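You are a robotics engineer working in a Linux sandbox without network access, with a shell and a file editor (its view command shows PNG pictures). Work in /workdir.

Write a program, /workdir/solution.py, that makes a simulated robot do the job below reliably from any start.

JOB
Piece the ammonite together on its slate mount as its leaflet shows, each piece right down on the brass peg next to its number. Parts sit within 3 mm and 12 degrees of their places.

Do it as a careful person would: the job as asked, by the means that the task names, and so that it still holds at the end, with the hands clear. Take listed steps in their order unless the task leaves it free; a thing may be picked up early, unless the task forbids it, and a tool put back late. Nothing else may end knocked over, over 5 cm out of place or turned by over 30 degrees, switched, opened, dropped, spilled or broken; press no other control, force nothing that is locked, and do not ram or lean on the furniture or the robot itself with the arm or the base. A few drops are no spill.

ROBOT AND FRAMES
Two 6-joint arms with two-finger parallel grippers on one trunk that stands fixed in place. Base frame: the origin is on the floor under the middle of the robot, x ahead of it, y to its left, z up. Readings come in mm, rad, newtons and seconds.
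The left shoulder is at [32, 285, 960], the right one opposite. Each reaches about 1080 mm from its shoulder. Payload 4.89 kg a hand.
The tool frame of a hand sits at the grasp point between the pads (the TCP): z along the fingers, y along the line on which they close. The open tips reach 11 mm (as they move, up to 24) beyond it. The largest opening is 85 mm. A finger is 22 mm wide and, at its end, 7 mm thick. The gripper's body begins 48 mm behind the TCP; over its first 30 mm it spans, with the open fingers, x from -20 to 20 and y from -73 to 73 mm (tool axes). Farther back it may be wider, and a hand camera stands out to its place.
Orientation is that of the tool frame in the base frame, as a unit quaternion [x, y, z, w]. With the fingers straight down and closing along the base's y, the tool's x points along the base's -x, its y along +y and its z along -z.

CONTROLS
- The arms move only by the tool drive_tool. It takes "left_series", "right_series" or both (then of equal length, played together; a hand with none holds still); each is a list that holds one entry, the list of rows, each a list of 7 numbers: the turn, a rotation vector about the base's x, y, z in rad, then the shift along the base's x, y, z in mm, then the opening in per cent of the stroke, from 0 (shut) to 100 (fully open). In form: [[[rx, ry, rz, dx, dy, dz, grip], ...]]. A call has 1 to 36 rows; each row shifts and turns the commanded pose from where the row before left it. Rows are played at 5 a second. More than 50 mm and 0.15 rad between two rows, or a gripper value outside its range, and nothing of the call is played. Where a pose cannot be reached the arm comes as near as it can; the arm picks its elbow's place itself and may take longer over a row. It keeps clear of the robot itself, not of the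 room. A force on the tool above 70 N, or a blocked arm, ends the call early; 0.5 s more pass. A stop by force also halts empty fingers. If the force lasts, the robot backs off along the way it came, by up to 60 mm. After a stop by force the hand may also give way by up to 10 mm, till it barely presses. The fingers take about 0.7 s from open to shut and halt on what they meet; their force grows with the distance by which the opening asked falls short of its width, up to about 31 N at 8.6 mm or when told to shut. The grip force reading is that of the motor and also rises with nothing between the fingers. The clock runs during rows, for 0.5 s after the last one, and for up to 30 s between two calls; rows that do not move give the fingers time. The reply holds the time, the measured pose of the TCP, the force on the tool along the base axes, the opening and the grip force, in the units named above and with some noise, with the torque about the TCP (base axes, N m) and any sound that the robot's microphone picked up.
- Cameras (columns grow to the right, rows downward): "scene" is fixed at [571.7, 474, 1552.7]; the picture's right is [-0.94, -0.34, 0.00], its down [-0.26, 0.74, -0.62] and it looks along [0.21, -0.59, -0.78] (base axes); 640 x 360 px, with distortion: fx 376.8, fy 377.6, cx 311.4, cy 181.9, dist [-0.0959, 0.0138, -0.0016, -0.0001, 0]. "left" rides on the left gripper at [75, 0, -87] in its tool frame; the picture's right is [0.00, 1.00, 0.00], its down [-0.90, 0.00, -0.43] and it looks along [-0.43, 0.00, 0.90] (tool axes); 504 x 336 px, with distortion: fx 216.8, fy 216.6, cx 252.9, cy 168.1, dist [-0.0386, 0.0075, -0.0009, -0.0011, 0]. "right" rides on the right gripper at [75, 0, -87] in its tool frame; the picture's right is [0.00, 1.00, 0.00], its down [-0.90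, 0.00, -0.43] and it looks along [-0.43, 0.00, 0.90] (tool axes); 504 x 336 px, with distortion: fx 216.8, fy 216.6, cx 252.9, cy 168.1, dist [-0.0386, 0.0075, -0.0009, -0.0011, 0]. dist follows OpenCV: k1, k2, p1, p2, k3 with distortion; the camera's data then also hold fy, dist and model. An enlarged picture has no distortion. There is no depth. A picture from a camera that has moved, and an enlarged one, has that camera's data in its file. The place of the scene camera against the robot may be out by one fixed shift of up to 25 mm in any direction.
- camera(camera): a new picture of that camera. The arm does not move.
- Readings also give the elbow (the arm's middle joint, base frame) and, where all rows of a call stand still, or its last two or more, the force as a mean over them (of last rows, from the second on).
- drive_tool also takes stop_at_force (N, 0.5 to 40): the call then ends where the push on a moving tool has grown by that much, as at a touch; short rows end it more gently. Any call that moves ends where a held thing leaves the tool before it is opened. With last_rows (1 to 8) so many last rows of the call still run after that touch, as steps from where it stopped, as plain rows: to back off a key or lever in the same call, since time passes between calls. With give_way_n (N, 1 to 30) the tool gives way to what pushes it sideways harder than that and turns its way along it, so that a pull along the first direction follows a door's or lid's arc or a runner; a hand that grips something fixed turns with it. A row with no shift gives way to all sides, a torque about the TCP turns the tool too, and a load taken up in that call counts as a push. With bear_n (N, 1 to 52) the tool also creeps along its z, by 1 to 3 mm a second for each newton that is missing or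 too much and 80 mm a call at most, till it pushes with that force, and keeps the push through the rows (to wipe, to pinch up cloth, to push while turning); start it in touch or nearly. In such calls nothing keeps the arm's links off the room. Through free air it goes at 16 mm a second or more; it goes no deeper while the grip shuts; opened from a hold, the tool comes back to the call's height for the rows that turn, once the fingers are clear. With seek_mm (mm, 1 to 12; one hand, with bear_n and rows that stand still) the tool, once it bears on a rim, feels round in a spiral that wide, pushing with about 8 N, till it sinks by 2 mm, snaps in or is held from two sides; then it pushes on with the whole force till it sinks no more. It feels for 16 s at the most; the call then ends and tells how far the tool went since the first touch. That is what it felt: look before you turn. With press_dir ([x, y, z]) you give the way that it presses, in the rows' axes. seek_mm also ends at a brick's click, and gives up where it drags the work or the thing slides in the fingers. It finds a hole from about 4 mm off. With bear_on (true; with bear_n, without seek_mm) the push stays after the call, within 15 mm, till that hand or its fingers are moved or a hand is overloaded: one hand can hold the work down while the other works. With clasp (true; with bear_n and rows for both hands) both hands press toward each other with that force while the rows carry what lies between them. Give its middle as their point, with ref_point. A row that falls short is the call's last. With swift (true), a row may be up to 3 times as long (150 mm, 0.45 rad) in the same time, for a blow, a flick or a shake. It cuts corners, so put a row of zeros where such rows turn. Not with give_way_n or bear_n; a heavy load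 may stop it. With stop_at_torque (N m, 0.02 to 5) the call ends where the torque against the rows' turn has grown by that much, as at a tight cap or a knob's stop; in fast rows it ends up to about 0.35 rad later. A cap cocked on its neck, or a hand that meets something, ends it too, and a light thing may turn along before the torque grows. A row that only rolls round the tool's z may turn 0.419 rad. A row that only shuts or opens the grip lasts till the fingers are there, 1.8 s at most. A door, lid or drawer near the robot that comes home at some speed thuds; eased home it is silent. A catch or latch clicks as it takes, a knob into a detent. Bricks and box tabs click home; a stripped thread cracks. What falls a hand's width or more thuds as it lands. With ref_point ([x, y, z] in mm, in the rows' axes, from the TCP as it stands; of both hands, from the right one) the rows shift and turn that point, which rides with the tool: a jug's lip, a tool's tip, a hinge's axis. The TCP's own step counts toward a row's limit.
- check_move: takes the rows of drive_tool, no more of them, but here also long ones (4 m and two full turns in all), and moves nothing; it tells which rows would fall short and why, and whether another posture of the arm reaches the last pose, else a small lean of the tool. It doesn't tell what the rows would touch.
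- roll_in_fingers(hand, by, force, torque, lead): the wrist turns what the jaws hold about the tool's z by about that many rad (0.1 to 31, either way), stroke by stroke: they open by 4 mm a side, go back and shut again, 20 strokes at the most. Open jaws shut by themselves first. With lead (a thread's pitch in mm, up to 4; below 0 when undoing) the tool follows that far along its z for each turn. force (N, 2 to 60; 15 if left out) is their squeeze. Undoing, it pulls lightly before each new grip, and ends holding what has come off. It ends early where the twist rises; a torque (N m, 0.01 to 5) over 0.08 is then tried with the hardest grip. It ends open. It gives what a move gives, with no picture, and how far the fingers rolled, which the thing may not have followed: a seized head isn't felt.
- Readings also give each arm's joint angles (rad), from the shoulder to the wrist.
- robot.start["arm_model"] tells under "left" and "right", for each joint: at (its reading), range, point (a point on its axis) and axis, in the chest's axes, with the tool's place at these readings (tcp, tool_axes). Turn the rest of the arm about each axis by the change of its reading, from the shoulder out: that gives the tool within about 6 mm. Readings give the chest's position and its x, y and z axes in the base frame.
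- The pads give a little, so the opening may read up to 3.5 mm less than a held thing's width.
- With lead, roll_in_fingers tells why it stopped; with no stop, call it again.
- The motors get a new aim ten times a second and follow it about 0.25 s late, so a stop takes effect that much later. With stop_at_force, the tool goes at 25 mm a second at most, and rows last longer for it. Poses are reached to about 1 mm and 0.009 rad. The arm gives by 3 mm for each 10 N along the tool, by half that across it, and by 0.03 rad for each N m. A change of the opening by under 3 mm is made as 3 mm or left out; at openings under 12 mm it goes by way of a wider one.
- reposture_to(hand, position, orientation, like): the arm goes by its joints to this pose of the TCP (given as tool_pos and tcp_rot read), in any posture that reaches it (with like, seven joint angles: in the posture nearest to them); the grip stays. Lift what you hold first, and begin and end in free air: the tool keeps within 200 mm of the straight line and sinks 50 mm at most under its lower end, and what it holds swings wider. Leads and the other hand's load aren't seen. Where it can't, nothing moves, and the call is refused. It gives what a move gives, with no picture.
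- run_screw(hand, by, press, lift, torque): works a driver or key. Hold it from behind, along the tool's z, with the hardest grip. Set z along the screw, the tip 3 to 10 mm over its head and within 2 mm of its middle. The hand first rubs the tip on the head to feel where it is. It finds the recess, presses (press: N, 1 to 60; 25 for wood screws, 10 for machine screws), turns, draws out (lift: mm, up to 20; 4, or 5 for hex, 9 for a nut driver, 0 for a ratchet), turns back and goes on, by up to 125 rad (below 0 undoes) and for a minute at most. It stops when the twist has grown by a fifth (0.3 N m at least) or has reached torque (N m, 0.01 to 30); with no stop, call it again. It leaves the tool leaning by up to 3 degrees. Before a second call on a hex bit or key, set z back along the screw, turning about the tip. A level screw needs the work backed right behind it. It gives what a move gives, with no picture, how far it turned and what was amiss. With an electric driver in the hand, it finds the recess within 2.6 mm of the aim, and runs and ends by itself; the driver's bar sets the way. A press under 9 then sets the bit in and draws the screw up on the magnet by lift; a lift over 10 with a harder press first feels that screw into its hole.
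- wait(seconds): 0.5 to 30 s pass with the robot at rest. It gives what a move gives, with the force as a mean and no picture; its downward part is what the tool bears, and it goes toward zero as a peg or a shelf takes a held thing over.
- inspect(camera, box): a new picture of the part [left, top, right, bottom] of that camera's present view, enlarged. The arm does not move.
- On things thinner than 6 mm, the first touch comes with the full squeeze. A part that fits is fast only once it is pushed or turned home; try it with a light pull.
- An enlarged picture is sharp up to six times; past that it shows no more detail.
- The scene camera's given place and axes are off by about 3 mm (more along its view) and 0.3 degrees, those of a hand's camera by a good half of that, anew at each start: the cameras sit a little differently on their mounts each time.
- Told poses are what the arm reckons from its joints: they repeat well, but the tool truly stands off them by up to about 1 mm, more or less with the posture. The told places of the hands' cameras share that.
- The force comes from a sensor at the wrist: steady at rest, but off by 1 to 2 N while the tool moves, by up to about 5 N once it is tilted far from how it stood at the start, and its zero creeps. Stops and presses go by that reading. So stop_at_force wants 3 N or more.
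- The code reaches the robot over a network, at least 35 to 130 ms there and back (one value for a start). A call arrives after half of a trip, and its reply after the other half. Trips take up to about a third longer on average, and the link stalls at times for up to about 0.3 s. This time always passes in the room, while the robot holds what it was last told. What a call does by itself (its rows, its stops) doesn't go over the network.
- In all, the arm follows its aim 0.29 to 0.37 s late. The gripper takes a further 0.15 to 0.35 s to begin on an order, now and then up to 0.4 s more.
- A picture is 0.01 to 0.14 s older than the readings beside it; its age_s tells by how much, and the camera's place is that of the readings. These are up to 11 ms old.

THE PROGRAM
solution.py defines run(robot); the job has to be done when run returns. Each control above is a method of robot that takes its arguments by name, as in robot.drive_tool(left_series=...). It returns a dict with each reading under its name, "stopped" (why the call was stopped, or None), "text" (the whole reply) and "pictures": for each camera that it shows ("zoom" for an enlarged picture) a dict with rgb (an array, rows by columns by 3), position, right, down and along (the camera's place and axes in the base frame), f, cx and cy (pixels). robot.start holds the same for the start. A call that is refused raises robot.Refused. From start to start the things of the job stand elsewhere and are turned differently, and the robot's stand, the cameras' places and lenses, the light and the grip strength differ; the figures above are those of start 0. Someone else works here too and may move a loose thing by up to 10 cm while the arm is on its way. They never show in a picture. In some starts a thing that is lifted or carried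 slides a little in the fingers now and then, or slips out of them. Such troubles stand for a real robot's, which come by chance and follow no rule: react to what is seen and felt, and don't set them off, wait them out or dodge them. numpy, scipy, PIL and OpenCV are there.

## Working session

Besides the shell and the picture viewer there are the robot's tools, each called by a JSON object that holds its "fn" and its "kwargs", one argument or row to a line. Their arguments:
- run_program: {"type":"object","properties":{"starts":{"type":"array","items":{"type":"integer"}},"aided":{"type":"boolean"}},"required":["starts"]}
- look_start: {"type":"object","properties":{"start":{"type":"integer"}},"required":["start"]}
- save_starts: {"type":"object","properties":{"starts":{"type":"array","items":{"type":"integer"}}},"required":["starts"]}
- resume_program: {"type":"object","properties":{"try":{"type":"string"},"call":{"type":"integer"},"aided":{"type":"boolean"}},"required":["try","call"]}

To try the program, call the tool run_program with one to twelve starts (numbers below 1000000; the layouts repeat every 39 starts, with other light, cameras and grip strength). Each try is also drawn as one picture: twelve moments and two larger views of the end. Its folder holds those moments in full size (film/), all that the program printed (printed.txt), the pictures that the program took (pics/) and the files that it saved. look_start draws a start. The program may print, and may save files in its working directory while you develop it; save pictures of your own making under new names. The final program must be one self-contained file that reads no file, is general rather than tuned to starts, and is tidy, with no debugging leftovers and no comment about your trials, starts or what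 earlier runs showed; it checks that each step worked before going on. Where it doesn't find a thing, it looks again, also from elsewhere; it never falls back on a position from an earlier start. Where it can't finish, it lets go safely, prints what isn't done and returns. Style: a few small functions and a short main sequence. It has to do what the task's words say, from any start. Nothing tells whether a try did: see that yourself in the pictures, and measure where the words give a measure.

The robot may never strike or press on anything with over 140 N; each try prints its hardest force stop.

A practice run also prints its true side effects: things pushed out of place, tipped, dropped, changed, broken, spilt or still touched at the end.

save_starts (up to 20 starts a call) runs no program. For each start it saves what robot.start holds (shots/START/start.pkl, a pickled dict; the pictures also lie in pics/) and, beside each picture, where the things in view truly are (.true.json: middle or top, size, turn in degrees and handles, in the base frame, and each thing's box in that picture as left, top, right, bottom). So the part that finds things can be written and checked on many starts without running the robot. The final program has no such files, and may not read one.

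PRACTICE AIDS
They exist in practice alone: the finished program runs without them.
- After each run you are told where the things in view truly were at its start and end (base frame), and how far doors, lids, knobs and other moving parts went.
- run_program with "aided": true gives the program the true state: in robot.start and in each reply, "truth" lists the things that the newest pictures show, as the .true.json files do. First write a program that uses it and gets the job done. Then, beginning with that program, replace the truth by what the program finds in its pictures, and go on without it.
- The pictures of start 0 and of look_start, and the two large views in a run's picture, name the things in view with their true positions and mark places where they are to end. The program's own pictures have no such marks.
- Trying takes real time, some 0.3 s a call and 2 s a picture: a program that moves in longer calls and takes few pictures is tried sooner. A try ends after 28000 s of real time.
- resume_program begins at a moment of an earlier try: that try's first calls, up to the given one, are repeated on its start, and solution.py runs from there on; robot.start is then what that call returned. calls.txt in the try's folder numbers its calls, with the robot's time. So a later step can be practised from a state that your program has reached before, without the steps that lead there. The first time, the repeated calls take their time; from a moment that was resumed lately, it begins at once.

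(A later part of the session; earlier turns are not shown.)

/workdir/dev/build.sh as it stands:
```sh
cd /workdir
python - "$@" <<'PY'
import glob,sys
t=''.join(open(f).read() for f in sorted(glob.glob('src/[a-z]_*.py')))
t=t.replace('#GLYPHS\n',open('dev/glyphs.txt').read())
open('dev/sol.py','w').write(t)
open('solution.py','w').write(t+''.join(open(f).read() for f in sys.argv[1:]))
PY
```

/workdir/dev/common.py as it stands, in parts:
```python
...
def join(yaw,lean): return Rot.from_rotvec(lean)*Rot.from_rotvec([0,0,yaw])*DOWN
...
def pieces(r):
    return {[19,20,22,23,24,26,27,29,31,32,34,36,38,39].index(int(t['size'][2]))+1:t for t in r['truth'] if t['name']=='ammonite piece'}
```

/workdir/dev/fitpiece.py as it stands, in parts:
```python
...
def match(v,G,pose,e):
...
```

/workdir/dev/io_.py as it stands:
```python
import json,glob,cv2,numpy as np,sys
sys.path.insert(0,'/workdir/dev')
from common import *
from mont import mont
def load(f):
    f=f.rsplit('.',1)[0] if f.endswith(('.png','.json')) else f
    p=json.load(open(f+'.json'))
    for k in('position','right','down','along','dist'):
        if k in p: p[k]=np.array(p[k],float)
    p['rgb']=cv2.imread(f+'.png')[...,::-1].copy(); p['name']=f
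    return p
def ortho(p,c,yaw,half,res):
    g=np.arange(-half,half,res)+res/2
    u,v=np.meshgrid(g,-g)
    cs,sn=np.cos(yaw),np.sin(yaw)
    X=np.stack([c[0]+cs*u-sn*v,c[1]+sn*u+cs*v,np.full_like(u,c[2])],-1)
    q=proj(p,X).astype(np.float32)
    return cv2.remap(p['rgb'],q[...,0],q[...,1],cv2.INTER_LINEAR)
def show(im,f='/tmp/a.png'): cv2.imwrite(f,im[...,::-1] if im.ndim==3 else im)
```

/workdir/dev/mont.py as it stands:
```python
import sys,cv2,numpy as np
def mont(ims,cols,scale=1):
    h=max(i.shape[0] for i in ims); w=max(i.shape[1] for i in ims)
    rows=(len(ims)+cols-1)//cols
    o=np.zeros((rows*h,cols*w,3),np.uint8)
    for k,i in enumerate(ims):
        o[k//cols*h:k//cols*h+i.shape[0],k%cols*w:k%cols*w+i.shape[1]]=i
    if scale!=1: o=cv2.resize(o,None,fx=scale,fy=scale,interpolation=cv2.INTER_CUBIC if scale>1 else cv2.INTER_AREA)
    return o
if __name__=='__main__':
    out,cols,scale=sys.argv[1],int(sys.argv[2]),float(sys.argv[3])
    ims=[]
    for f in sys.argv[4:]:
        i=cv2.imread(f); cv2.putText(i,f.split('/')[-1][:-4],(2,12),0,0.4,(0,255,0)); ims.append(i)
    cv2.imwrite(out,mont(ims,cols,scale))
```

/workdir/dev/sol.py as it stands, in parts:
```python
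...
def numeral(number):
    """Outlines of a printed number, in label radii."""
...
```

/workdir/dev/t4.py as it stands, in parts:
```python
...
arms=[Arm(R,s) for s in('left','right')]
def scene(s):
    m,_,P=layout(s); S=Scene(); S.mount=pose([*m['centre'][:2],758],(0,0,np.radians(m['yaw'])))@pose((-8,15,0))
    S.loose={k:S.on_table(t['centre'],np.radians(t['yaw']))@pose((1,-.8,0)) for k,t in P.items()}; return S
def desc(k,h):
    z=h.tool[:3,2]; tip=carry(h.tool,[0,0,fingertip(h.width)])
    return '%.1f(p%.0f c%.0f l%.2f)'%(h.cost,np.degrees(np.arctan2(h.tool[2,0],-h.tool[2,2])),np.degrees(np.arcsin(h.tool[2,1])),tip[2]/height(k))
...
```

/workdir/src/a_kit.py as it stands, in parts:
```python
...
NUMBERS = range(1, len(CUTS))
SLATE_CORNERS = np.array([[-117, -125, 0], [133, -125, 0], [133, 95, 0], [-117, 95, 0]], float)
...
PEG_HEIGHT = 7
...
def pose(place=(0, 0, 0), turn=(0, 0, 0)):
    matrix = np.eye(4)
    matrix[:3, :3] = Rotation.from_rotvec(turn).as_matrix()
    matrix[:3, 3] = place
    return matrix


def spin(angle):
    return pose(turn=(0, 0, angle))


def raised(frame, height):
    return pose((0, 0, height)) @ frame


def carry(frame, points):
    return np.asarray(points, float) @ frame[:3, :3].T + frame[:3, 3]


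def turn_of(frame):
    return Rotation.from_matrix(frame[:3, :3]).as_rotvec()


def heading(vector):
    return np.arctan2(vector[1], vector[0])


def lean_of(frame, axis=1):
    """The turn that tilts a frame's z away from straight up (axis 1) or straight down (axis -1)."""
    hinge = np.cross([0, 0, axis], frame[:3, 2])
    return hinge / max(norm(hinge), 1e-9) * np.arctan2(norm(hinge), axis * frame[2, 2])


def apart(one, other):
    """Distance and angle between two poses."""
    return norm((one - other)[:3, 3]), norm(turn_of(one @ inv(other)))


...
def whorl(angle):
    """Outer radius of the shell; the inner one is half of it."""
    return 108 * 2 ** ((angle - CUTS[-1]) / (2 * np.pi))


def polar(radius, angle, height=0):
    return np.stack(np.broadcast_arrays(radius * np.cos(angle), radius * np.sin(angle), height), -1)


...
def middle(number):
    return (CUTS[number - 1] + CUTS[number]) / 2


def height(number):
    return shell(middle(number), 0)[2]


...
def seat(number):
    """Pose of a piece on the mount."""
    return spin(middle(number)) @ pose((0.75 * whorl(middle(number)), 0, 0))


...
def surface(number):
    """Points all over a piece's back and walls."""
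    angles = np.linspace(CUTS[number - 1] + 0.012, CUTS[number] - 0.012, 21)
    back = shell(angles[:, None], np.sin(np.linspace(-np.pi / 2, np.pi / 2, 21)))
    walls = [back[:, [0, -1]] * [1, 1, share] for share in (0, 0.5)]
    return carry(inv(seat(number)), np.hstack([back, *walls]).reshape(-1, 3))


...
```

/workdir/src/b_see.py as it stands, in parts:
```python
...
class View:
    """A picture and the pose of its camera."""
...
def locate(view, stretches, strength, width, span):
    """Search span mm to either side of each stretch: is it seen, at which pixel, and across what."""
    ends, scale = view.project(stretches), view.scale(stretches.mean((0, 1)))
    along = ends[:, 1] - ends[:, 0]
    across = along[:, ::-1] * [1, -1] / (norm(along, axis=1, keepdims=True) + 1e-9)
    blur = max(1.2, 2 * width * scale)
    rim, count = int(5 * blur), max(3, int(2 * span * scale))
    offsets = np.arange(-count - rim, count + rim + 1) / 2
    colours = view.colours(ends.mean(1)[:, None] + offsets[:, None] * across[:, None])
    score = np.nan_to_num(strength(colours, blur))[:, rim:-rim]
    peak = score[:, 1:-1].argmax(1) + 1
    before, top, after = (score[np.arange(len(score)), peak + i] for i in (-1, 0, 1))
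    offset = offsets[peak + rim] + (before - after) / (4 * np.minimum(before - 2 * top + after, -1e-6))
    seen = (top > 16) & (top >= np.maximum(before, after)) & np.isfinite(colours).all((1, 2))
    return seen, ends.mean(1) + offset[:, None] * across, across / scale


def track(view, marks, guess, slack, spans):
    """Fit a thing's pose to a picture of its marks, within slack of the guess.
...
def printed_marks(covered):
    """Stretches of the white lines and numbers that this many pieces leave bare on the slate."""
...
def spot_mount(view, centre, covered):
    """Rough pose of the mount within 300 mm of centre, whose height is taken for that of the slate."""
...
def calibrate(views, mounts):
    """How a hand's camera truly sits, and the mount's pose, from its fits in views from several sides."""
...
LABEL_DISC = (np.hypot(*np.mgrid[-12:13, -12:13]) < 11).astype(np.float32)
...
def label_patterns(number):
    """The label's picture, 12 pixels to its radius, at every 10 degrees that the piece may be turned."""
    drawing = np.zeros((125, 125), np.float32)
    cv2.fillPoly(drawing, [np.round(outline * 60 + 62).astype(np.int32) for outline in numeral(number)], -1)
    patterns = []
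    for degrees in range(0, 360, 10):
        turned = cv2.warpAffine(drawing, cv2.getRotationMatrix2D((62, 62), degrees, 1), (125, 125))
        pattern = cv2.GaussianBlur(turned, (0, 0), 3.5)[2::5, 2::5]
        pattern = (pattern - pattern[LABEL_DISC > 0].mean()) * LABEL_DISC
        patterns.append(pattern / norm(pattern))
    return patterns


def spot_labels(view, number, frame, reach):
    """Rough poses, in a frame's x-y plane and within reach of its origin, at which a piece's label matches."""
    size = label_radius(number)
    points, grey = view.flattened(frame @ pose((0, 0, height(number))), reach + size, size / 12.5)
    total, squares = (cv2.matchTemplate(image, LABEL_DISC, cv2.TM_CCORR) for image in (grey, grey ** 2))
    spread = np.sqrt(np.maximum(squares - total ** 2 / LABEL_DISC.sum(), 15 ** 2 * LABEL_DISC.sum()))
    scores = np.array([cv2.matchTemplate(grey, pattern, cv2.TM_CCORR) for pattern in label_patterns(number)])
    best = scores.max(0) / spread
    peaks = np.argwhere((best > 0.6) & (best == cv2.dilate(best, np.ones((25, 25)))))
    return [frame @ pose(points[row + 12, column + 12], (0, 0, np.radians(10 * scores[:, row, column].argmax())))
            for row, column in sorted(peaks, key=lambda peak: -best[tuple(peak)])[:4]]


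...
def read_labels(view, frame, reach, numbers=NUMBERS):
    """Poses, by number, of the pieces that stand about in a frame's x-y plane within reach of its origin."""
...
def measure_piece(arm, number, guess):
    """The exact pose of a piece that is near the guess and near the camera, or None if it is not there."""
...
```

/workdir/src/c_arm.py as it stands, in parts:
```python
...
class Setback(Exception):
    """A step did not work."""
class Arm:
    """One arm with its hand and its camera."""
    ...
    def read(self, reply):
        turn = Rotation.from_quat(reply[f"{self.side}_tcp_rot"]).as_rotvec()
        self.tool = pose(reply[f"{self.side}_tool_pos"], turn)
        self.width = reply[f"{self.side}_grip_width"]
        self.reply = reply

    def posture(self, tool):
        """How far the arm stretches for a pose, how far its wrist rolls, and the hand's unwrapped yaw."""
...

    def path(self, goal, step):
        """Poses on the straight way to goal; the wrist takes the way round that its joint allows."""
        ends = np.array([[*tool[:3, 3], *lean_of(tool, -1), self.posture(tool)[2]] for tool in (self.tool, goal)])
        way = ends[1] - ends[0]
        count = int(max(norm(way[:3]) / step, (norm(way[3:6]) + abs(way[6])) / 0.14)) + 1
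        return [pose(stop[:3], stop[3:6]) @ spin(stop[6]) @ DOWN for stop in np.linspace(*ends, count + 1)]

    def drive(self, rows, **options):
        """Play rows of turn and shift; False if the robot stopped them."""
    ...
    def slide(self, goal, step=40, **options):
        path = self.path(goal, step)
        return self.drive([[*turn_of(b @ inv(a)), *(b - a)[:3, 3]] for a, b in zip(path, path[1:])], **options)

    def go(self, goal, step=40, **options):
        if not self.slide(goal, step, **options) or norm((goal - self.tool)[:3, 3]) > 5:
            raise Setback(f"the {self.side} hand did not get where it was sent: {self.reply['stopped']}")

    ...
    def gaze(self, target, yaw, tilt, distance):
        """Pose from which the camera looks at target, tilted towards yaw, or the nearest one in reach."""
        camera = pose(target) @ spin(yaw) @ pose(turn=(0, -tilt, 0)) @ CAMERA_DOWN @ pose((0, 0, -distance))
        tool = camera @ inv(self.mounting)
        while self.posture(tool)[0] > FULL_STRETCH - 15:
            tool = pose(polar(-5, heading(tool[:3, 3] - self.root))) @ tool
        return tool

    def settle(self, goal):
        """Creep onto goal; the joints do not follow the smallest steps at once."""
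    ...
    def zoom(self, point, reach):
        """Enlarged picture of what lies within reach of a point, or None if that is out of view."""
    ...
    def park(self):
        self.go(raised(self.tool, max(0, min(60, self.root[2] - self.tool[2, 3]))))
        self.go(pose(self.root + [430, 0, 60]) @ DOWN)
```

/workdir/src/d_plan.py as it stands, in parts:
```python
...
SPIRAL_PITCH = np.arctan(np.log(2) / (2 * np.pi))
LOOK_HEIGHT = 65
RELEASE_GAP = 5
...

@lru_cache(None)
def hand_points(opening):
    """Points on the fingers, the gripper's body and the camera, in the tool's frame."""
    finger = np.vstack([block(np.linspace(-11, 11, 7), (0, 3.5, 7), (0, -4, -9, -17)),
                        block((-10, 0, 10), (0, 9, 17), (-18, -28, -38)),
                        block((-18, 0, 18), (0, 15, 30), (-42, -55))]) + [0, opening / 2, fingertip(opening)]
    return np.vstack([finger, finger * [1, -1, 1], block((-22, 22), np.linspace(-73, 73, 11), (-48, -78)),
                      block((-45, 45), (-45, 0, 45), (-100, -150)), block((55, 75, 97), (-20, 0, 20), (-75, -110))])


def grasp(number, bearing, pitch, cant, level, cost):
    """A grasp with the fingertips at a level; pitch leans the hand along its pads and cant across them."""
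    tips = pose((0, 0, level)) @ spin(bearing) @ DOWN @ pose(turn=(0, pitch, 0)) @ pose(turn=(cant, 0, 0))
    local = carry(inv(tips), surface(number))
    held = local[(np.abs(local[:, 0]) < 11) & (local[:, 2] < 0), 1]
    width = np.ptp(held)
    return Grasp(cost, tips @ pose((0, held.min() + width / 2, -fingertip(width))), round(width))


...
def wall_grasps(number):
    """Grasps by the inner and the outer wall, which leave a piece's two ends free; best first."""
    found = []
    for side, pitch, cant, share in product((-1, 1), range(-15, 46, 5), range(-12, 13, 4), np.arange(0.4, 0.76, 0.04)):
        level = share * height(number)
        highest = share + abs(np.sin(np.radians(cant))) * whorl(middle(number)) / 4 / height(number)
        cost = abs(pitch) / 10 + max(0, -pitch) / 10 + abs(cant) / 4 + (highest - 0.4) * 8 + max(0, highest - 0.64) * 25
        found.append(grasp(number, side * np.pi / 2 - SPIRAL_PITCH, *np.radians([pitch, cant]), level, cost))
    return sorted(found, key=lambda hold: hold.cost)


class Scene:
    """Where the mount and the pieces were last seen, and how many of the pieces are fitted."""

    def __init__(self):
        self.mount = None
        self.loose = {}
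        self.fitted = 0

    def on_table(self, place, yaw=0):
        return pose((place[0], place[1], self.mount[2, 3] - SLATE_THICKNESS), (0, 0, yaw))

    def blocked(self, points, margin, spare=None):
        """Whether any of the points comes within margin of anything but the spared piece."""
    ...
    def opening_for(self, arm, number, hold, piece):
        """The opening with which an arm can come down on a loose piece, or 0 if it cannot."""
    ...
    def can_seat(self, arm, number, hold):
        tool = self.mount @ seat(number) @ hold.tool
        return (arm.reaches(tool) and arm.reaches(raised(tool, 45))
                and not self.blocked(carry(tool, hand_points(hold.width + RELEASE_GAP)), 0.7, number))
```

```bash
cd /workdir; python - <<'EOF'
t=open('src/c_arm.py').read()
t=t.replace('''    def path(self, goal, step):
        """Poses on the straight way to goal; the wrist takes the way round that its joint allows."""
        ends = np.array([[*tool[:3, 3], *lean_of(tool, -1), self.posture(tool)[2]] for tool in (self.tool, goal)])''','''    def path(self, start, goal, step):
        """Poses on the straight way to goal; the wrist takes the way round that its joint allows."""
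        ends = np.array([[*tool[:3, 3], *lean_of(tool, -1), self.posture(tool)[2]] for tool in (start, goal)])''')
t=t.replace("path = self.path(goal, step)","path = self.path(self.tool, goal, step)")
t=t.replace("""        return self.drive([[*turn_of(b @ inv(a)), *(b - a)[:3, 3]] for a, b in zip(path, path[1:])], **options)""",
"""        rows = [[*turn_of(b @ inv(a)), *(b - a)[:3, 3]] for a, b in zip(path, path[1:])]
        return self.drive(rows + [np.zeros(6)], **options)""")
open('src/c_arm.py','w').write(t)
t=open('src/d_plan.py').read()
t=t.replace("LOOK_HEIGHT = 65","LOOK_HEIGHT = 70")
t=t.replace('''def grasp(number, bearing, pitch, cant, level, cost):
    """A grasp with the fingertips at a level; pitch leans the hand along its pads and cant across them."""
    tips = pose((0, 0, level)) @''','''def grasp(number, spot, bearing, pitch, cant, cost):
    """A grasp with the fingertips astride a spot; pitch leans the hand along its pads and cant across them."""
    tips = pose(spot) @''')
t=t.replace("        level = share * height(number)\n","        spot = (0, 0, share * height(number))\n").replace("grasp(number, side * np.pi / 2 - SPIRAL_PITCH, *np.radians([pitch, cant]), level, cost)","grasp(number, spot, side * np.pi / 2 - SPIRAL_PITCH, *np.radians([pitch, cant]), cost)")
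t=t.replace('''class Scene:''','''@lru_cache(None)
def table_grasps(number):
    """Grasps by the walls or by the ends, for moving a piece on the table; best first."""
    found = []
    corners = surface(number)[np.argsort(surface(number)[:, 1])[[0, -1]], 0].mean()
    for quarter, skew, pitch, cant in product(range(4), (-20, -10, 0, 10, 20), range(0, 51, 5), range(-12, 13, 4)):
        by_ends = quarter % 2 == 0
        level = 3 + 11 * np.sin(np.radians(pitch)) + abs(np.sin(np.radians(cant))) * (whorl(middle(number)) / 4 + 12)
        spot = (by_ends * (corners - 4), 0, max(level, 0.25 * height(number)))
        cost = pitch / 10 + abs(cant) / 4 + abs(skew) / 8 + 1.5 * by_ends
        found.append(grasp(number, spot, quarter * np.pi / 2 - SPIRAL_PITCH + np.radians(skew),
                           *np.radians([pitch, cant]), cost))
    return sorted(found, key=lambda hold: hold.cost)


class Scene:''')
t=t.replace("        self.fitted = 0\n","        self.fitted = 0\n        self.table = np.empty((0, 2), np.float32)\n")
t+='''
    def free_places(self, number, near):
        """Places where a piece can be set down: clear of the other things and among them; nearest first."""
        outline = cv2.convexHull(self.table)
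        ring = polar(np.array([[0], [20], [38]]), np.arange(16) * np.pi / 8, 9).reshape(-1, 3)
        places = [self.on_table(place) for place in product(*map(np.arange, self.table.min(0), self.table.max(0), (25, 25)))
                  if cv2.pointPolygonTest(outline, tuple(map(float, place)), True) > -10]
        return sorted((place for place in places if not self.blocked(carry(place, ring), 8, number)),
                      key=lambda place: norm((place - near)[:2, 3]))

    def plan(self, arms, number):
        """The arm, the grasp, and where on the table the piece has to go first, if it does."""
        piece = self.loose[number]
        seating = ((arm, hold) for hold in wall_grasps(number) for arm in arms if self.can_seat(arm, number, hold))
        seating = list(islice(seating, 150))
        seating = [(arm, hold) for arm, hold in seating if hold.cost < seating[0][1].cost + 1.6]
        for arm, hold in seating:
            if self.opening_for(arm, number, hold, piece):
                return arm, hold, None
        fetching = ((arm, hold) for hold in table_grasps(number) for arm in arms
                    if self.opening_for(arm, number, hold, piece))
        turns = np.radians(sorted(range(-180, 180, 30), key=abs)) + heading(piece[:3, 0])
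        places = self.free_places(number, piece)
        for (arm, hold), place, turn in product(islice(fetching, 6), places, turns):
            stop = place @ spin(turn)
            if self.opening_for(arm, number, hold, stop) and any(
                    all(self.opening_for(other, number, final, pose(polar(8, heading(stop[:3, 3] - other.root))) @ stop @ spin(slip))
                        for slip in (-0.2, 0.2)) for other, final in seating[:4]):
                return arm, hold, stop
        raise Setback(f"no way to take hold of piece {number}")

    def lift_for(self, arm, number, grip, start, goal):
        """The lowest level at which a held piece can be carried from one pose to over another."""
        load = np.vstack([carry(inv(grip), surface(number)[::3]), hand_points(round(arm.width))])
        for level in max(start[2, 3], goal[2, 3]) + np.arange(12, 90, 6):
            ends = [raised(piece, level - piece[2, 3]) @ grip for piece in (start, goal)]
            if not any(self.blocked(carry(tool, load), 6, number) for tool in arm.path(*ends, 15)):
                break
        return level
'''
open('src/d_plan.py','w').write(t)
EOF
cat > src/e_job.py <<'EOF'


# ---------------------------------------------------------------- the job

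AHEAD = np.array([830.0, 0, 760])
TILE = 150
MOUNT_SLACK = (10, 10, 1, 0.004, 0.004, 0.1)


class Job:
    def __init__(self, robot):
        self.arms = [Arm(robot, side) for side in ("left", "right")]
        self.scene = Scene()
        self.active = None

    def use(self, arm):
        """Only one hand is over the table at a time."""
        if self.active not in (None, arm):
            self.active.park()
        self.active = arm
        return arm

    def arm_for(self, point):
        """The active arm if the point is near enough for it, else the one on the point's side."""
        if self.active and point[1] * self.active.sign > -120:
            return self.active
        return self.use(self.arms[int(point[1] < 0)])

    def find_mount(self):
        """Look for the mount from several sides until its printed lines match."""
        around = AHEAD if self.scene.mount is None else self.scene.mount[:3, 3]
        marks = printed_marks(self.scene.fitted)
        for offset in ([0, 0, 0], [-80, 130, 0], [-80, -130, 0], [100, 0, 0]):
            arm = self.arm_for(around + offset)
            arm.go(arm.gaze(around + offset + [40, 0, 0], 0, 0.45, 300))
            view = arm.zoom(around + offset + [40, 0, 0], 300)
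            for rise in (0, -20, 20, -40, 40):
                guess = spot_mount(view, around + offset + [0, 0, rise], self.scene.fitted)
                mount, (lines, _) = track(view, marks, guess, (10, 10, 10, 0.01, 0.01, 0.1), (5, 3, 2, 1))
                print("mount", mount[:3, 3].round(1), lines, _, len(marks[0][0]))  #DBG
                if lines > 0.4 * len(marks[0][0]):
                    self.scene.mount = mount
                    self.scene.table = np.vstack([self.scene.table, carry(mount, SLATE_CORNERS)[:, :2]], dtype=np.float32)
                    return
        raise Setback("the mount was not found")

    def calibrate_camera(self, arm):
        """Learn how the hand's camera sits by looking at the bare mount from five sides."""
        views, mounts = [], []
        marks, target = printed_marks(0), carry(self.scene.mount, [0, -15, 0])
        for yaw, tilt in np.radians([(-80, 40), (-40, 10), (0, 45), (40, 10), (80, 40)]):
            arm.go(arm.gaze(target, heading(target - arm.root) + yaw, tilt, 210))
            view = arm.zoom(target, 110)
            mount, (lines, _) = track(view, marks, self.scene.mount, (9, 9, 9, 0.03, 0.03, 0.1), (7, 4, 2.5, 1.5, 1, 0.6))
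            if lines < 0.4 * len(marks[0][0]):
                raise Setback("the mount is not where it was")
            views.append(view)
            mounts.append(mount)
        arm.correction, self.scene.mount = calibrate(views, mounts)
        print("calibrated", arm.side, arm.correction[:3, 3].round(2), self.scene.mount[:3, 3].round(2))  #DBG

    def note(self, pieces):
        """Take freshly seen pieces into the scene."""
        for number, piece in pieces.items():
            if number > self.scene.fitted:
                self.scene.loose[number] = piece
                self.scene.table = np.vstack([self.scene.table, piece[:2, 3]], dtype=np.float32)

    def search(self, numbers, tiles, yaw=0.0):
        """Read the labels on one tile of the table after another until these pieces are known."""
        for tile in tiles:
            if all(number in self.scene.loose for number in numbers):
                return
            frame = self.scene.on_table(tile)
            arm = self.arm_for(tile)
            arm.go(arm.gaze(frame[:3, 3] + [0, 0, 28], yaw, 0.3 + max(0, tile[0] - 850) / 900, 290))
            view = arm.zoom(frame[:3, 3] + [0, 0, 28], 95)
            self.note(read_labels(view, frame, 88) if view else {})

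    def survey(self):
        for arm in self.arms:
            arm.park()
        self.find_mount()
        for arm in self.arms:
            self.calibrate_camera(self.use(arm))
        centre = self.scene.mount[:2, 3]
        tiles = [centre + TILE * np.array([x * (-1) ** row, y]) for row, y in enumerate(np.arange(-2.5, 3))
                 for x in np.arange(-1.5, 2)]
        self.search(NUMBERS, tiles)
        print("survey", sorted(self.scene.loose))  #DBG

    def find_piece(self, number, near):
        """Search ever farther from where a piece was, then once more from another side."""
        self.scene.loose.pop(number, None)
        steps = sorted(product(range(-3, 4), range(-6, 7)), key=norm)
        tiles = [near[:2] + TILE * np.array(step) for step in steps]
        tiles = [tile for tile in tiles if (np.abs(tile - self.scene.mount[:2, 3]) < [340, 560]).all()]
        self.search([number], tiles[:9])
        self.search([number], [tile + [40, 40] for tile in tiles], yaw=0.5)
        if number not in self.scene.loose:
            raise Setback(f"piece {number} was not found")

    def approach(self, number):
        """Bring an open hand just over a piece, making sure on the way that it is still there."""
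        for _ in range(6):
            arm, hold, stop = self.scene.plan(self.arms, number)
            print("plan", number, arm.side, round(hold.cost, 1), hold.width, None if stop is None else stop[:3, 3].round(), arm.reply["clock"])  #DBG
            piece = self.scene.loose[number]
            arm.opening = self.scene.opening_for(arm, number, hold, piece)
            self.use(arm).go(raised(piece @ hold.tool, LOOK_HEIGHT))
            view = arm.zoom(piece[:3, 3] + [0, 0, 25], 80)
            seen = read_labels(view, self.scene.on_table(piece[:3, 3]), 85)
            self.note(seen)
            if number not in seen:
                self.find_piece(number, piece[:3, 3])
            elif apart(seen[number], piece) < (8, 0) and self.scene.opening_for(arm, number, hold, seen[number]):
                piece = seen[number]
                arm.go(raised(piece @ hold.tool, 0.7 * height(number) + 8), stop_at_force=8)
                exact = measure_piece(arm, number, piece)
                if exact is not None and apart(exact, piece)[0] < 4:
                    print("  exact", (inv(piece) @ exact)[:3, 3].round(1), exact[:3, 3].round(1), np.degrees(lean_of(exact)).round(1))  #DBG
                    self.scene.loose[number] = exact
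                    return arm, hold, stop
                arm.go(raised(piece @ hold.tool, LOOK_HEIGHT))
        raise Setback(f"piece {number} could not be approached")

    def grip_on(self, arm, number, grip):
        """The tool's pose in the frame of the held piece, as its camera shows it now."""
        piece = measure_piece(arm, number, arm.tool @ inv(grip))
        if piece is None:
            raise Setback(f"piece {number} is not seen in the fingers")
        change = grip @ inv(arm.tool) @ piece  #DBG
        print("  in hand", change[:3, 3].round(2), np.degrees(turn_of(change)).round(1), arm.width, arm.reply[arm.side + "_force"])  #DBG
        return inv(piece) @ arm.tool

    def pick(self, arm, number, hold):
        piece = self.scene.loose[number]
        arm.go(piece @ hold.tool, step=5, stop_at_force=6)
        arm.grip(0)
        if abs(arm.width - hold.width) > 7:
            raise Setback(f"the fingers missed piece {number}")
        arm.go(raised(arm.tool, 6), step=3)
        return self.grip_on(arm, number, hold.tool)

    def bring(self, arm, number, grip, goal):
        """Carry the held piece, as low as the things on the way allow, to over goal."""
        start = arm.tool @ inv(grip)
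        level = self.scene.lift_for(arm, number, grip, start, goal)
        print("  carry at", round(level - 740))  #DBG
        arm.go(raised(arm.tool, level - start[2, 3]), step=20)
        arm.go(raised(goal, level - goal[2, 3]) @ grip, step=30)
        return self.grip_on(arm, number, grip)

    def release(self, arm, gap):
        arm.grip(arm.width + gap)
        arm.go(raised(arm.tool, 20), step=8)

    def set_down(self, arm, number, grip, place):
        grip = self.bring(arm, number, grip, place)
        arm.go(raised(place, 6) @ grip, step=5, stop_at_force=6)
        arm.slide(raised(place, -4) @ grip, step=2, stop_at_force=4)
        self.scene.loose[number] = arm.tool @ inv(grip)
        self.release(arm, 12)
        arm.go(raised(arm.tool, LOOK_HEIGHT - 20))

    def check_mount(self, arm, number):
        """Measure the mount anew round a piece's place."""
        view = arm.zoom(carry(self.scene.mount @ seat(number), [0, 0, 0]), 70)
        mount, found = track(view, printed_marks(self.scene.fitted), self.scene.mount, MOUNT_SLACK, (3, 2, 1, 0.6))
        print("  mount", found, (inv(self.scene.mount @ seat(number)) @ mount @ seat(number))[:3, 3].round(2))  #DBG
        if sum(found) < 30:
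            raise Setback("the mount is not where it was")
        self.scene.mount = mount

    def insert(self, arm, number, grip):
        aside = pose((1, 2, 0))
        grip = self.bring(arm, number, grip, self.scene.mount @ seat(number) @ aside)
        self.check_mount(arm, number)
        place = self.scene.mount @ seat(number)
        arm.go(raised(place @ aside, PEG_HEIGHT + 4) @ grip, step=5, stop_at_force=6)
        grip = self.grip_on(arm, number, grip)
        arm.settle(raised(place, PEG_HEIGHT + 1.5) @ grip)
        arm.slide(raised(place, -2) @ grip, step=2, stop_at_force=6)
        print("  down", (inv(place) @ arm.tool @ inv(grip))[:3, 3].round(2), arm.reply[arm.side + "_force"], arm.reply["stopped"])  #DBG
        if (arm.tool @ inv(grip) - place)[2, 3] > 1.5:
            arm.drive(np.zeros((3, 6)), bear_n=12, seek_mm=3, press_dir=[0, 0, -1])
            print("  seek", (inv(place) @ arm.tool @ inv(grip))[:3, 3].round(2), arm.reply["text"][:400])  #DBG
        grip = self.grip_on(arm, number, grip)
        self.release(arm, RELEASE_GAP + 1)
        piece = measure_piece(arm, number, place)
        print("  RESULT", number, None if piece is None else ((inv(place) @ piece)[:3, 3].round(2), np.degrees(turn_of(inv(place) @ piece)).round(1)))  #DBG
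        arm.go(raised(arm.tool, LOOK_HEIGHT - 30))
        del self.scene.loose[number]
        self.scene.fitted = number

    def fit(self, number):
        while self.scene.fitted < number:
            arm, hold, stop = self.approach(number)
            grip = self.pick(arm, number, hold)
            if stop is None:
                self.insert(arm, number, grip)
            else:
                self.set_down(arm, number, grip, stop)


def run(robot):
    job = Job(robot)
    try:
        job.survey()
        for number in NUMBERS:
            job.fit(number)
    except Setback as setback:
        print(setback)
    job.active.park()
EOF
bash dev/build.sh; cat > dev/t5.py <<'EOF'
from t4 import *
for s in range(29):
    S=scene(s); out=[]; 
    S.table=np.vstack([carry(S.mount,SLATE_CORNERS)[:,:2],[p[:2,3] for p in S.loose.values()]]).astype(np.float32)
    for k in NUMBERS:
        S.fitted=k-1
        if k not in S.loose: continue
        for i in range(3):
            t=time.time()
            try: a,h,st=S.plan(arms,k)
            except Setback as e: out.append(f'{k}:FAIL {time.time()-t:.0f}s'); break
            if st is None: break
            out.append(f'{k}:{desc(k,h)} w{h.width} {apart(st,S.loose[k])[0]:.0f}mm {time.time()-t:.0f}s'); S.loose[k]=st
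        del S.loose[k]
    print(s,' | '.join(out),flush=True)
EOF
cd dev; ln -sfn ../shots shots; timeout 550 python t5.py
```

```text
0 2:3.0(p15 c0 l0.29) w30 204mm 0s | 4:4.0(p25 c0 l0.34) w33 344mm 1s | 9:0.0(p-0 c0 l0.25) w38 241mm 2s | 13:3.0(p15 c0 l0.25) w57 80mm 1s
1 4:1.5(p15 c0 l0.26) w26 105mm 0s | 7:0.0(p-0 c0 l0.25) w34 193mm 1s | 9:0.0(p-0 c0 l0.25) w38 50mm 1s | 13:3.0(p30 c0 l0.25) w49 110mm 1s
2 1:0.0(p-0 c0 l0.25) w21 13mm 0s | 9:0.0(p-0 c0 l0.25) w38 78mm 1s
3 2:2.0(p-0 c8 l0.32) w22 122mm 0s | 7:3.5(p20 c0 l0.25) w47 248mm 1s | 9:0.0(p-0 c0 l0.25) w38 71mm 1s | 13:4.8(p20 c0 l0.25) w56 102mm 1s
4 7:4.0(p40 c0 l0.37) w34 296mm 1s | 9:0.0(p-0 c0 l0.25) w38 74mm 1s | 13:2.5(p10 c0 l0.25) w57 61mm 1s
5 1:0.0(p-0 c0 l0.25) w21 28mm 1s | 3:0.0(p-0 c0 l0.25) w25 76mm 0s | 4:1.5(p15 c0 l0.26) w26 61mm 0s | 6:0.0(p-0 c0 l0.25) w30 20mm 1s | 7:0.0(p-0 c0 l0.25) w34 8mm 0s | 9:0.0(p-0 c0 l0.25) w38 96mm 1s | 13:2.0(p20 c0 l0.25) w50 216mm 1s
6 7:0.0(p-0 c0 l0.25) w34 203mm 1s | 13:1.5(p15 c0 l0.25) w49 56mm 1s
7 4:4.2(p30 c0 l0.37) w27 119mm 0s | 6:1.5(p15 c0 l0.25) w30 75mm 0s | 9:FAIL 3s
8 7:3.0(p15 c0 l0.25) w47 331mm 1s | 9:0.0(p-0 c0 l0.25) w38 154mm 2s
9 4:2.0(p20 c0 l0.30) w26 304mm 1s | 5:0.0(p-0 c0 l0.25) w29 101mm 0s | 9:0.0(p-0 c0 l0.25) w38 261mm 1s | 13:1.5(p15 c0 l0.25) w50 69mm 1s
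10 1:0.0(p-0 c0 l0.25) w21 193mm 1s | 4:2.0(p20 c0 l0.30) w26 87mm 0s | 7:6.2(p50 c0 l0.42) w36 82mm 1s | 9:0.0(p-0 c0 l0.25) w38 165mm 1s | 13:5.5(p40 c0 l0.27) w57 134mm 1s
11 7:5.2(p40 c0 l0.37) w36 303mm 1s
12 4:2.2(p10 c0 l0.25) w28 53mm 0s
13 9:0.0(p-0 c0 l0.25) w38 103mm 1s
14 9:0.0(p-0 c0 l0.25) w38 95mm 1s | 13:2.0(p20 c0 l0.25) w49 79mm 1s
15 4:3.0(p-0 c12 l0.37) w27 93mm 0s | 13:1.5(p5 c-4 l0.25) w50 49mm 1s
16 4:5.2(p40 c0 l0.44) w27 321mm 0s | 5:0.0(p-0 c0 l0.25) w29 180mm 0s | 7:1.0(p10 c0 l0.25) w34 53mm 1s | 9:0.0(p-0 c0 l0.25) w38 236mm 1s
17 1:0.0(p-0 c0 l0.25) w21 139mm 1s | 4:2.0(p20 c0 l0.30) w26 54mm 0s | 7:2.2(p10 c0 l0.25) w36 5mm 1s | 9:0.0(p-0 c0 l0.25) w38 23mm 1s
18 4:2.5(p25 c0 l0.34) w26 239mm 0s | 13:2.0(p-0 c8 l0.26) w51 55mm 1s
19 9:0.0(p-0 c0 l0.25) w38 109mm 1s
20 9:0.0(p-0 c0 l0.25) w38 442mm 1s
21 9:0.0(p-0 c0 l0.25) w38 135mm 1s
22 4:1.0(p10 c0 l0.25) w26 64mm 0s | 13:1.5(p15 c0 l0.25) w50 56mm 1s
23 1:FAIL 2s | 4:2.5(p15 c4 l0.33) w26 75mm 0s | 6:4.8(p35 c0 l0.37) w32 270mm 1s | 13:5.2(p25 c0 l0.25) w56 89mm 1s
24 4:3.0(p-0 c-12 l0.36) w26 202mm 0s | 7:3.5(p5 c12 l0.38) w34 331mm 1s | 9:0.0(p-0 c0 l0.25) w38 173mm 1s
25 
26 
27 4:3.0(p-0 c-12 l0.36) w26 149mm 0s | 6:1.5(p15 c0 l0.25) w30 190mm 0s | 9:0.0(p-0 c0 l0.25) w38 95mm 1s
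28 7:3.5(p20 c0 l0.25) w47 187mm 0s
```

{"fn": "run_program", "kwargs": {
  "starts": [25]
}}

```text
start 25: the program ran to its end; ended at 126 s after 89 calls; force stops 0; side effects: amm piece1 is still touched; picture: runs/009_start25/film.png
truly, at the start (base frame, mm): slate mount middle [757.0, 5.0, 754.0], turned -86.0 degrees; ammonite piece middle [737.0, -184.0, 750.0], turned 144.0 degrees; ammonite piece middle [809.0, 297.0, 750.0], turned 178.0 degrees; ammonite piece middle [679.0, -320.0, 751.0], turned -106.0 degrees; ammonite piece middle [954.0, 165.0, 751.0], turned -162.0 degrees; ammonite piece middle [631.0, 364.0, 752.0], turned 42.0 degrees; ammonite piece middle [823.0, -207.0, 753.0], turned 149.0 degrees; ammonite piece middle [895.0, -292.0, 754.0], turned -111.0 degrees; ammonite piece middle [796.0, 207.0, 754.0], turned -133.0 degrees; ammonite piece middle [760.0, -323.0, 755.0], turned 40.0 degrees; ammonite piece middle [871.0, 223.0, 756.0], turned -9.0 degrees; ammonite piece middle [671.0, -217.0, 757.0], turned -19.0 degrees; ammonite piece middle [700.0, 286.0, 758.0], turned -135.0 degrees; ammonite piece middle [904.0, -203.0, 759.0], turned -142.0 degrees; ammonite piece middle [674.0, 192.0, 760.0], turned 80.0 degrees
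truly, at the end (base frame, mm): slate mount middle [757.0, 5.0, 754.0], turned -86.0 degrees; ammonite piece middle [490.0, 420.0, 998.0], turned 96.0 degrees; ammonite piece middle [809.0, 297.0, 750.0], turned 178.0 degrees; ammonite piece middle [679.0, -320.0, 751.0], turned -106.0 degrees; ammonite piece middle [954.0, 165.0, 751.0], turned -162.0 degrees; ammonite piece middle [631.0, 364.0, 752.0], turned 42.0 degrees; ammonite piece middle [823.0, -207.0, 753.0], turned 149.0 degrees; ammonite piece middle [895.0, -292.0, 754.0], turned -111.0 degrees; ammonite piece middle [796.0, 207.0, 754.0], turned -133.0 degrees; ammonite piece middle [760.0, -323.0, 755.0], turned 40.0 degrees; ammonite piece middle [871.0, 223.0, 756.0], turned -9.0 degrees; ammonite piece middle [671.0, -217.0, 757.0], turned -19.0 degrees; ammonite piece middle [700.0, 286.0, 758.0], turned -135.0 degrees; ammonite piece middle [904.0, -203.0, 759.0], turned -142.0 degrees; ammonite piece middle [674.0, 192.0, 760.0], turned 80.0 degrees
mount [768.5  15.9 757.7] 496 240 542
calibrated left [-1.81  0.21  0.11] [769.4   13.97 757.96]
calibrated right [ 1.01 -2.27 -0.16] [769.96  14.01 758.56]
survey [1, 2, 3, 4, 5, 6, 7, 8, 9, 10, 11, 12, 13, 14]
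plan 1 left 0.6 21 None 103.3
  exact [-0.1 -0.6 -1.1] [ 736.  -182.   739.7] [ 0.2 -0.4  0. ]
  in hand [ 0.67 -1.48  0.27] [ 0.1  0.2 -0.4] 20.0 [1.3, 0.9, -0.2]
  carry at 37
piece 1 is not seen in the fingers
```

```bash
cd /workdir; python dev/mont.py /tmp/a.png 3 1 $(ls runs/009_start25/pics/*.png | tail -6); tail -12 runs/009_start25/calls.txt
```

```text
78 108.0 s inspect
79 111.3 s drive_tool
80 111.4 s inspect
81 113.3 s drive_tool
82 115.2 s drive_tool
83 116.7 s drive_tool
84 116.8 s inspect
85 118.2 s drive_tool
86 120.7 s drive_tool
87 120.7 s inspect
88 122.1 s drive_tool
89 125.6 s drive_tool
```

View /tmp/a.png

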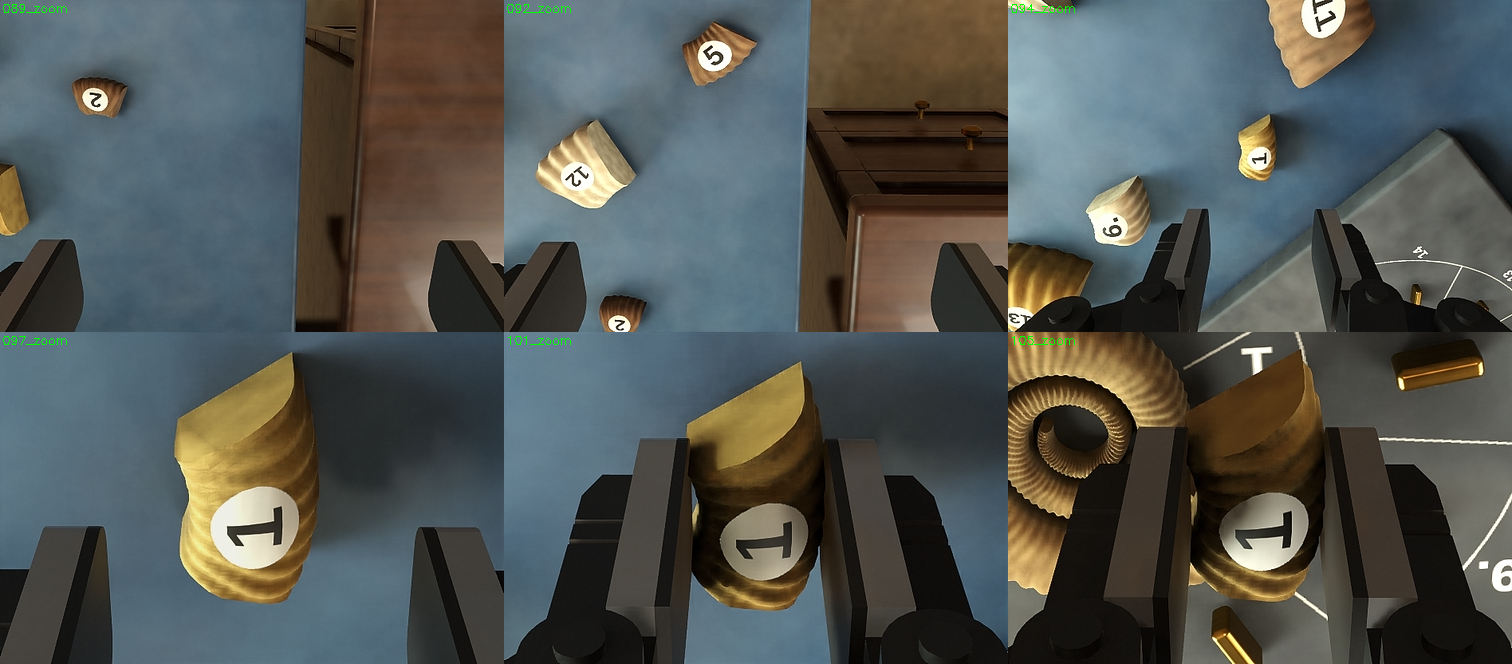

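```bash
cd /workdir; python - <<'EOF'
t=open('src/b_see.py').read()
t=t.replace('''    total, squares = (cv2.matchTemplate(image, LABEL_DISC, cv2.TM_CCORR) for image in (grey, grey ** 2))
    spread = np.sqrt(np.maximum(squares - total ** 2 / LABEL_DISC.sum(), 15 ** 2 * LABEL_DISC.sum()))
    scores = np.array([cv2.matchTemplate(grey, pattern, cv2.TM_CCORR) for pattern in label_patterns(number)])
''','''    paper = cv2.morphologyEx(grey, cv2.MORPH_CLOSE, np.ones((7, 7)))
    ink = cv2.GaussianBlur((paper - grey) / (paper + 20), (0, 0), 0.7)
    total, squares = (cv2.matchTemplate(image, LABEL_DISC, cv2.TM_CCORR) for image in (ink, ink ** 2))
    spread = np.sqrt(np.maximum(squares - total ** 2 / LABEL_DISC.sum(), 0.05 ** 2 * LABEL_DISC.sum()))
    scores = np.array([cv2.matchTemplate(ink, pattern, cv2.TM_CCORR) for pattern in label_patterns(number)])
''').replace("for outline in numeral(number)], -1)","for outline in numeral(number)], 1)").replace("top > 16","top > 11")
open('src/b_see.py','w').write(t)
EOF
bash dev/build.sh; cat > dev/t6.py <<'EOF'
import sys; sys.path.insert(0,'/workdir/dev')
from io_ import load
import glob,time
from sol import *
import sol
for f in sorted(glob.glob('runs/009_start25/pics/*zoom.png'))[11:]:
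    v=View(load(f)); c=v.camera[:3,3]+v.camera[:3,2]*(768-v.camera[2,3])/v.camera[2,2]
    ray=v.camera[:3,:3]@np.r_[(np.array([252,166])-v.centre)/v.focal,1]
    z=740 if f[-12:-9]<'100' else 746 if f[-12:-9]<'104' else 777
    c=v.camera[:3,3]+ray*(z+28-v.camera[2,3])/ray[2]; c[2]=z
    t=time.time(); r=read_labels(v,pose(c),88 if z==740 else 20); print(f[-12:],{k:(p[:3,3].round(1).tolist(),round(np.degrees(heading(p[:3,0])))) for k,p in r.items()},'%.1f'%(time.time()-t))
EOF
python dev/t6.py
```

```text
037_zoom.png {} 0.4
040_zoom.png {9: ([764.8, -323.6, 739.9], 40), 3: ([680.2, -321.7, 739.8], -106)} 0.5
042_zoom.png {7: ([895.1, -293.3, 740.7], -111), 9: ([763.6, -323.8, 739.9], 40)} 0.5
044_zoom.png {} 0.3
047_zoom.png {} 0.4
049_zoom.png {13: ([904.8, -203.7, 741.6], -141), 6: ([823.8, -207.3, 740.0], 149), 7: ([895.0, -293.6, 741.1], -112)} 0.6
051_zoom.png {11: ([674.0, -219.3, 742.2], -19), 1: ([738.4, -183.0, 740.7], 145)} 0.5
054_zoom.png {} 0.3
056_zoom.png {} 0.3
058_zoom.png {} 0.6
061_zoom.png {} 0.5
063_zoom.png {} 0.3
065_zoom.png {} 0.4
068_zoom.png {} 0.5
070_zoom.png {} 0.6
072_zoom.png {} 0.3
078_zoom.png {} 0.4
080_zoom.png {12: ([698.4, 288.1, 739.8], -135), 14: ([673.4, 196.2, 740.4], 80)} 0.5
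082_zoom.png {10: ([870.4, 224.9, 740.0], -9), 8: ([792.9, 208.6, 740.6], -133), 2: ([806.7, 300.1, 740.8], 177)} 0.6
085_zoom.png {4: ([950.8, 167.2, 739.8], -162)} 0.4
087_zoom.png {} 0.4
089_zoom.png {} 0.4
092_zoom.png {5: ([631.3, 367.1, 740.7], 42)} 0.5
094_zoom.png {6: ([818.8, -205.2, 739.4], 149), 1: ([733.7, -181.3, 740.5], 144)} 0.6
097_zoom.png {1: ([733.9, -181.3, 740.0], 144)} 0.5
101_zoom.png {1: ([733.8, -180.2, 745.2], 144)} 0.2
105_zoom.png {1: ([763.4, 47.0, 775.7], 96)} 0.2
```

{"fn": "run_program", "kwargs": {
  "starts": [25]
}}

```text
start 25: the program crashed; ended at 430 s after 292 calls; force stops 0; side effects: none; picture: runs/010_start25/film.png
truly, at the start (base frame, mm): slate mount middle [757.0, 5.0, 754.0], turned -86.0 degrees; ammonite piece middle [737.0, -184.0, 750.0], turned 144.0 degrees; ammonite piece middle [809.0, 297.0, 750.0], turned 178.0 degrees; ammonite piece middle [679.0, -320.0, 751.0], turned -106.0 degrees; ammonite piece middle [954.0, 165.0, 751.0], turned -162.0 degrees; ammonite piece middle [631.0, 364.0, 752.0], turned 42.0 degrees; ammonite piece middle [823.0, -207.0, 753.0], turned 149.0 degrees; ammonite piece middle [895.0, -292.0, 754.0], turned -111.0 degrees; ammonite piece middle [796.0, 207.0, 754.0], turned -133.0 degrees; ammonite piece middle [760.0, -323.0, 755.0], turned 40.0 degrees; ammonite piece middle [871.0, 223.0, 756.0], turned -9.0 degrees; ammonite piece middle [671.0, -217.0, 757.0], turned -19.0 degrees; ammonite piece middle [700.0, 286.0, 758.0], turned -135.0 degrees; ammonite piece middle [904.0, -203.0, 759.0], turned -142.0 degrees; ammonite piece middle [674.0, 192.0, 760.0], turned 80.0 degrees
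truly, at the end (base frame, mm): slate mount middle [757.0, 5.0, 754.0], turned -86.0 degrees; ammonite piece middle [766.0, 43.0, 768.0], turned 88.0 degrees; ammonite piece middle [744.0, 33.0, 768.0], turned 142.0 degrees; ammonite piece middle [736.0, 8.0, 769.0], turned -171.0 degrees; ammonite piece middle [748.0, -17.0, 769.0], turned -127.0 degrees; ammonite piece middle [775.0, -27.0, 770.0], turned -87.0 degrees; ammonite piece middle [803.0, -18.0, 771.0], turned -45.0 degrees; ammonite piece middle [818.0, 9.0, 772.0], turned -7.0 degrees; ammonite piece middle [814.0, 41.0, 772.0], turned 31.0 degrees; ammonite piece middle [760.0, -323.0, 755.0], turned 33.0 degrees; ammonite piece middle [871.0, 223.0, 756.0], turned -9.0 degrees; ammonite piece middle [671.0, -217.0, 757.0], turned -19.0 degrees; ammonite piece middle [700.0, 286.0, 758.0], turned -135.0 degrees; ammonite piece middle [904.0, -203.0, 759.0], turned -142.0 degrees; ammonite piece middle [674.0, 192.0, 760.0], turned 80.0 degrees
 0.2 0.2] 29.6 [-0.7, -0.8, 4.0]
  RESULT 6 (array([0.46, 1.36, 0.71]), array([1. , 0.1, 0.2]))
plan 7 right 0.3 33 None 327.5
  exact [ 0.2 -0.3 -0.5] [ 892.8 -292.6  741.1] [-0.   0.4  0. ]
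  in hand [-0.52  1.12 -0.1 ] [ 0.2 -0.1 -0.3] 32.5 [-0.3, 0.0, -1.5]
  carry at 55
  in hand [ 0.37  0.34 -0.34] [ 0.1  0.3 -0.1] 32.5 [-0.3, -0.8, -1.3]
  mount [np.int64(130), np.int64(56)] [ 0.02 -0.21 -0.13]
  in hand [-0.08  0.06  0.11] [-0.  -0.   0.1] 32.5 [0.0, -0.3, -0.8]
   settle [-0.39  0.32  0.43]
   settle [-0.39  0.32  0.23]
   settle [-0.19 -0.68 -0.17]
   settle [ 0.71  0.72 -0.37]
   settle [ 0.01 -0.38 -0.07]
  down [-0.24  0.56  0.13] [-1.1, 0.1, 3.6] None
  in hand [0.11 0.82 0.42] [ 0.6  0.2 -0. ] 32.5 [-1.1, 0.1, 3.6]
  RESULT 7 (array([-0.18,  1.37,  1.09]), array([ 0.6,  0.2, -0.3]))
plan 8 left 0.0 35 None 290.4
  exact [-0.  -0.3 -0.1] [794.2 206.8 740.1] [ 0.2  0.2 -0. ]
  in hand [-0.21 -0.13  0.01] [ 0.3  0.4 -0.1] 34.8 [1.1, 0.9, 0.1]
  carry at 55
  in hand [ 0.19  2.03 -0.01] [ 0.1 -0.   0.1] 34.8 [1.4, 1.3, -0.3]
  mount [np.int64(105), np.int64(74)] [-0.44  0.11 -0.39]
  in hand [ 0.08  0.18 -0.26] [ 0.   0.2 -0.1] 34.8 [0.6, 0.7, 0.4]
   settle [0.12 0.3  0.3 ]
   settle [0.12 0.3  0.4 ]
   settle [-0.28 -0.5  -0.6 ]
   settle [-0.28 -0.3   0.2 ]
   settle [-0.38 -0.3   0.1 ]
   settle [ 0.92 -0.2   0.3 ]
  down [ 0.02  0.31 -0.6 ] [-0.1, 2.0, 4.5] None
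  in hand [-0.17  0.07  0.27] [-0.  0. -0.] 34.8 [-0.1, 2.0, 4.5]
  RESULT 8 (array([-0.43,  0.24, -0.54]), array([-0.2,  0.2, -0.2]))
plan 9 right 1.9 37 None 375.7
  exact [-0.3  0.2  0.7] [ 761.9 -322.6  740.8] [-0.2  0.   0. ]
the fingers missed piece 9
Traceback (most recent call last):
  File "solution.py", line 867, in run
    job.active.park()
    ~~~~~~~~~~~~~~~^^
  File "solution.py", line 510, in park
    self.go(raised(self.tool, max(0, min(60, self.root[2] - self.tool[2, 3]))))
    ~~~~~~~^^^^^^^^^^^^^^^^^^^^^^^^^^^^^^^^^^^^^^^^^^^^^^^^^^^^^^^^^^^^^^^^^^^^
  File "solution.py", line 474, in go
    raise Setback(f"the {self.side} hand did not get where it was sent: {self.reply['stopped']}")
<run_path>.Setback: the right hand did not get where it was sent: stopped in row 3 (right hand): the held thing left the tool; the commanded pose is now the measured one
```

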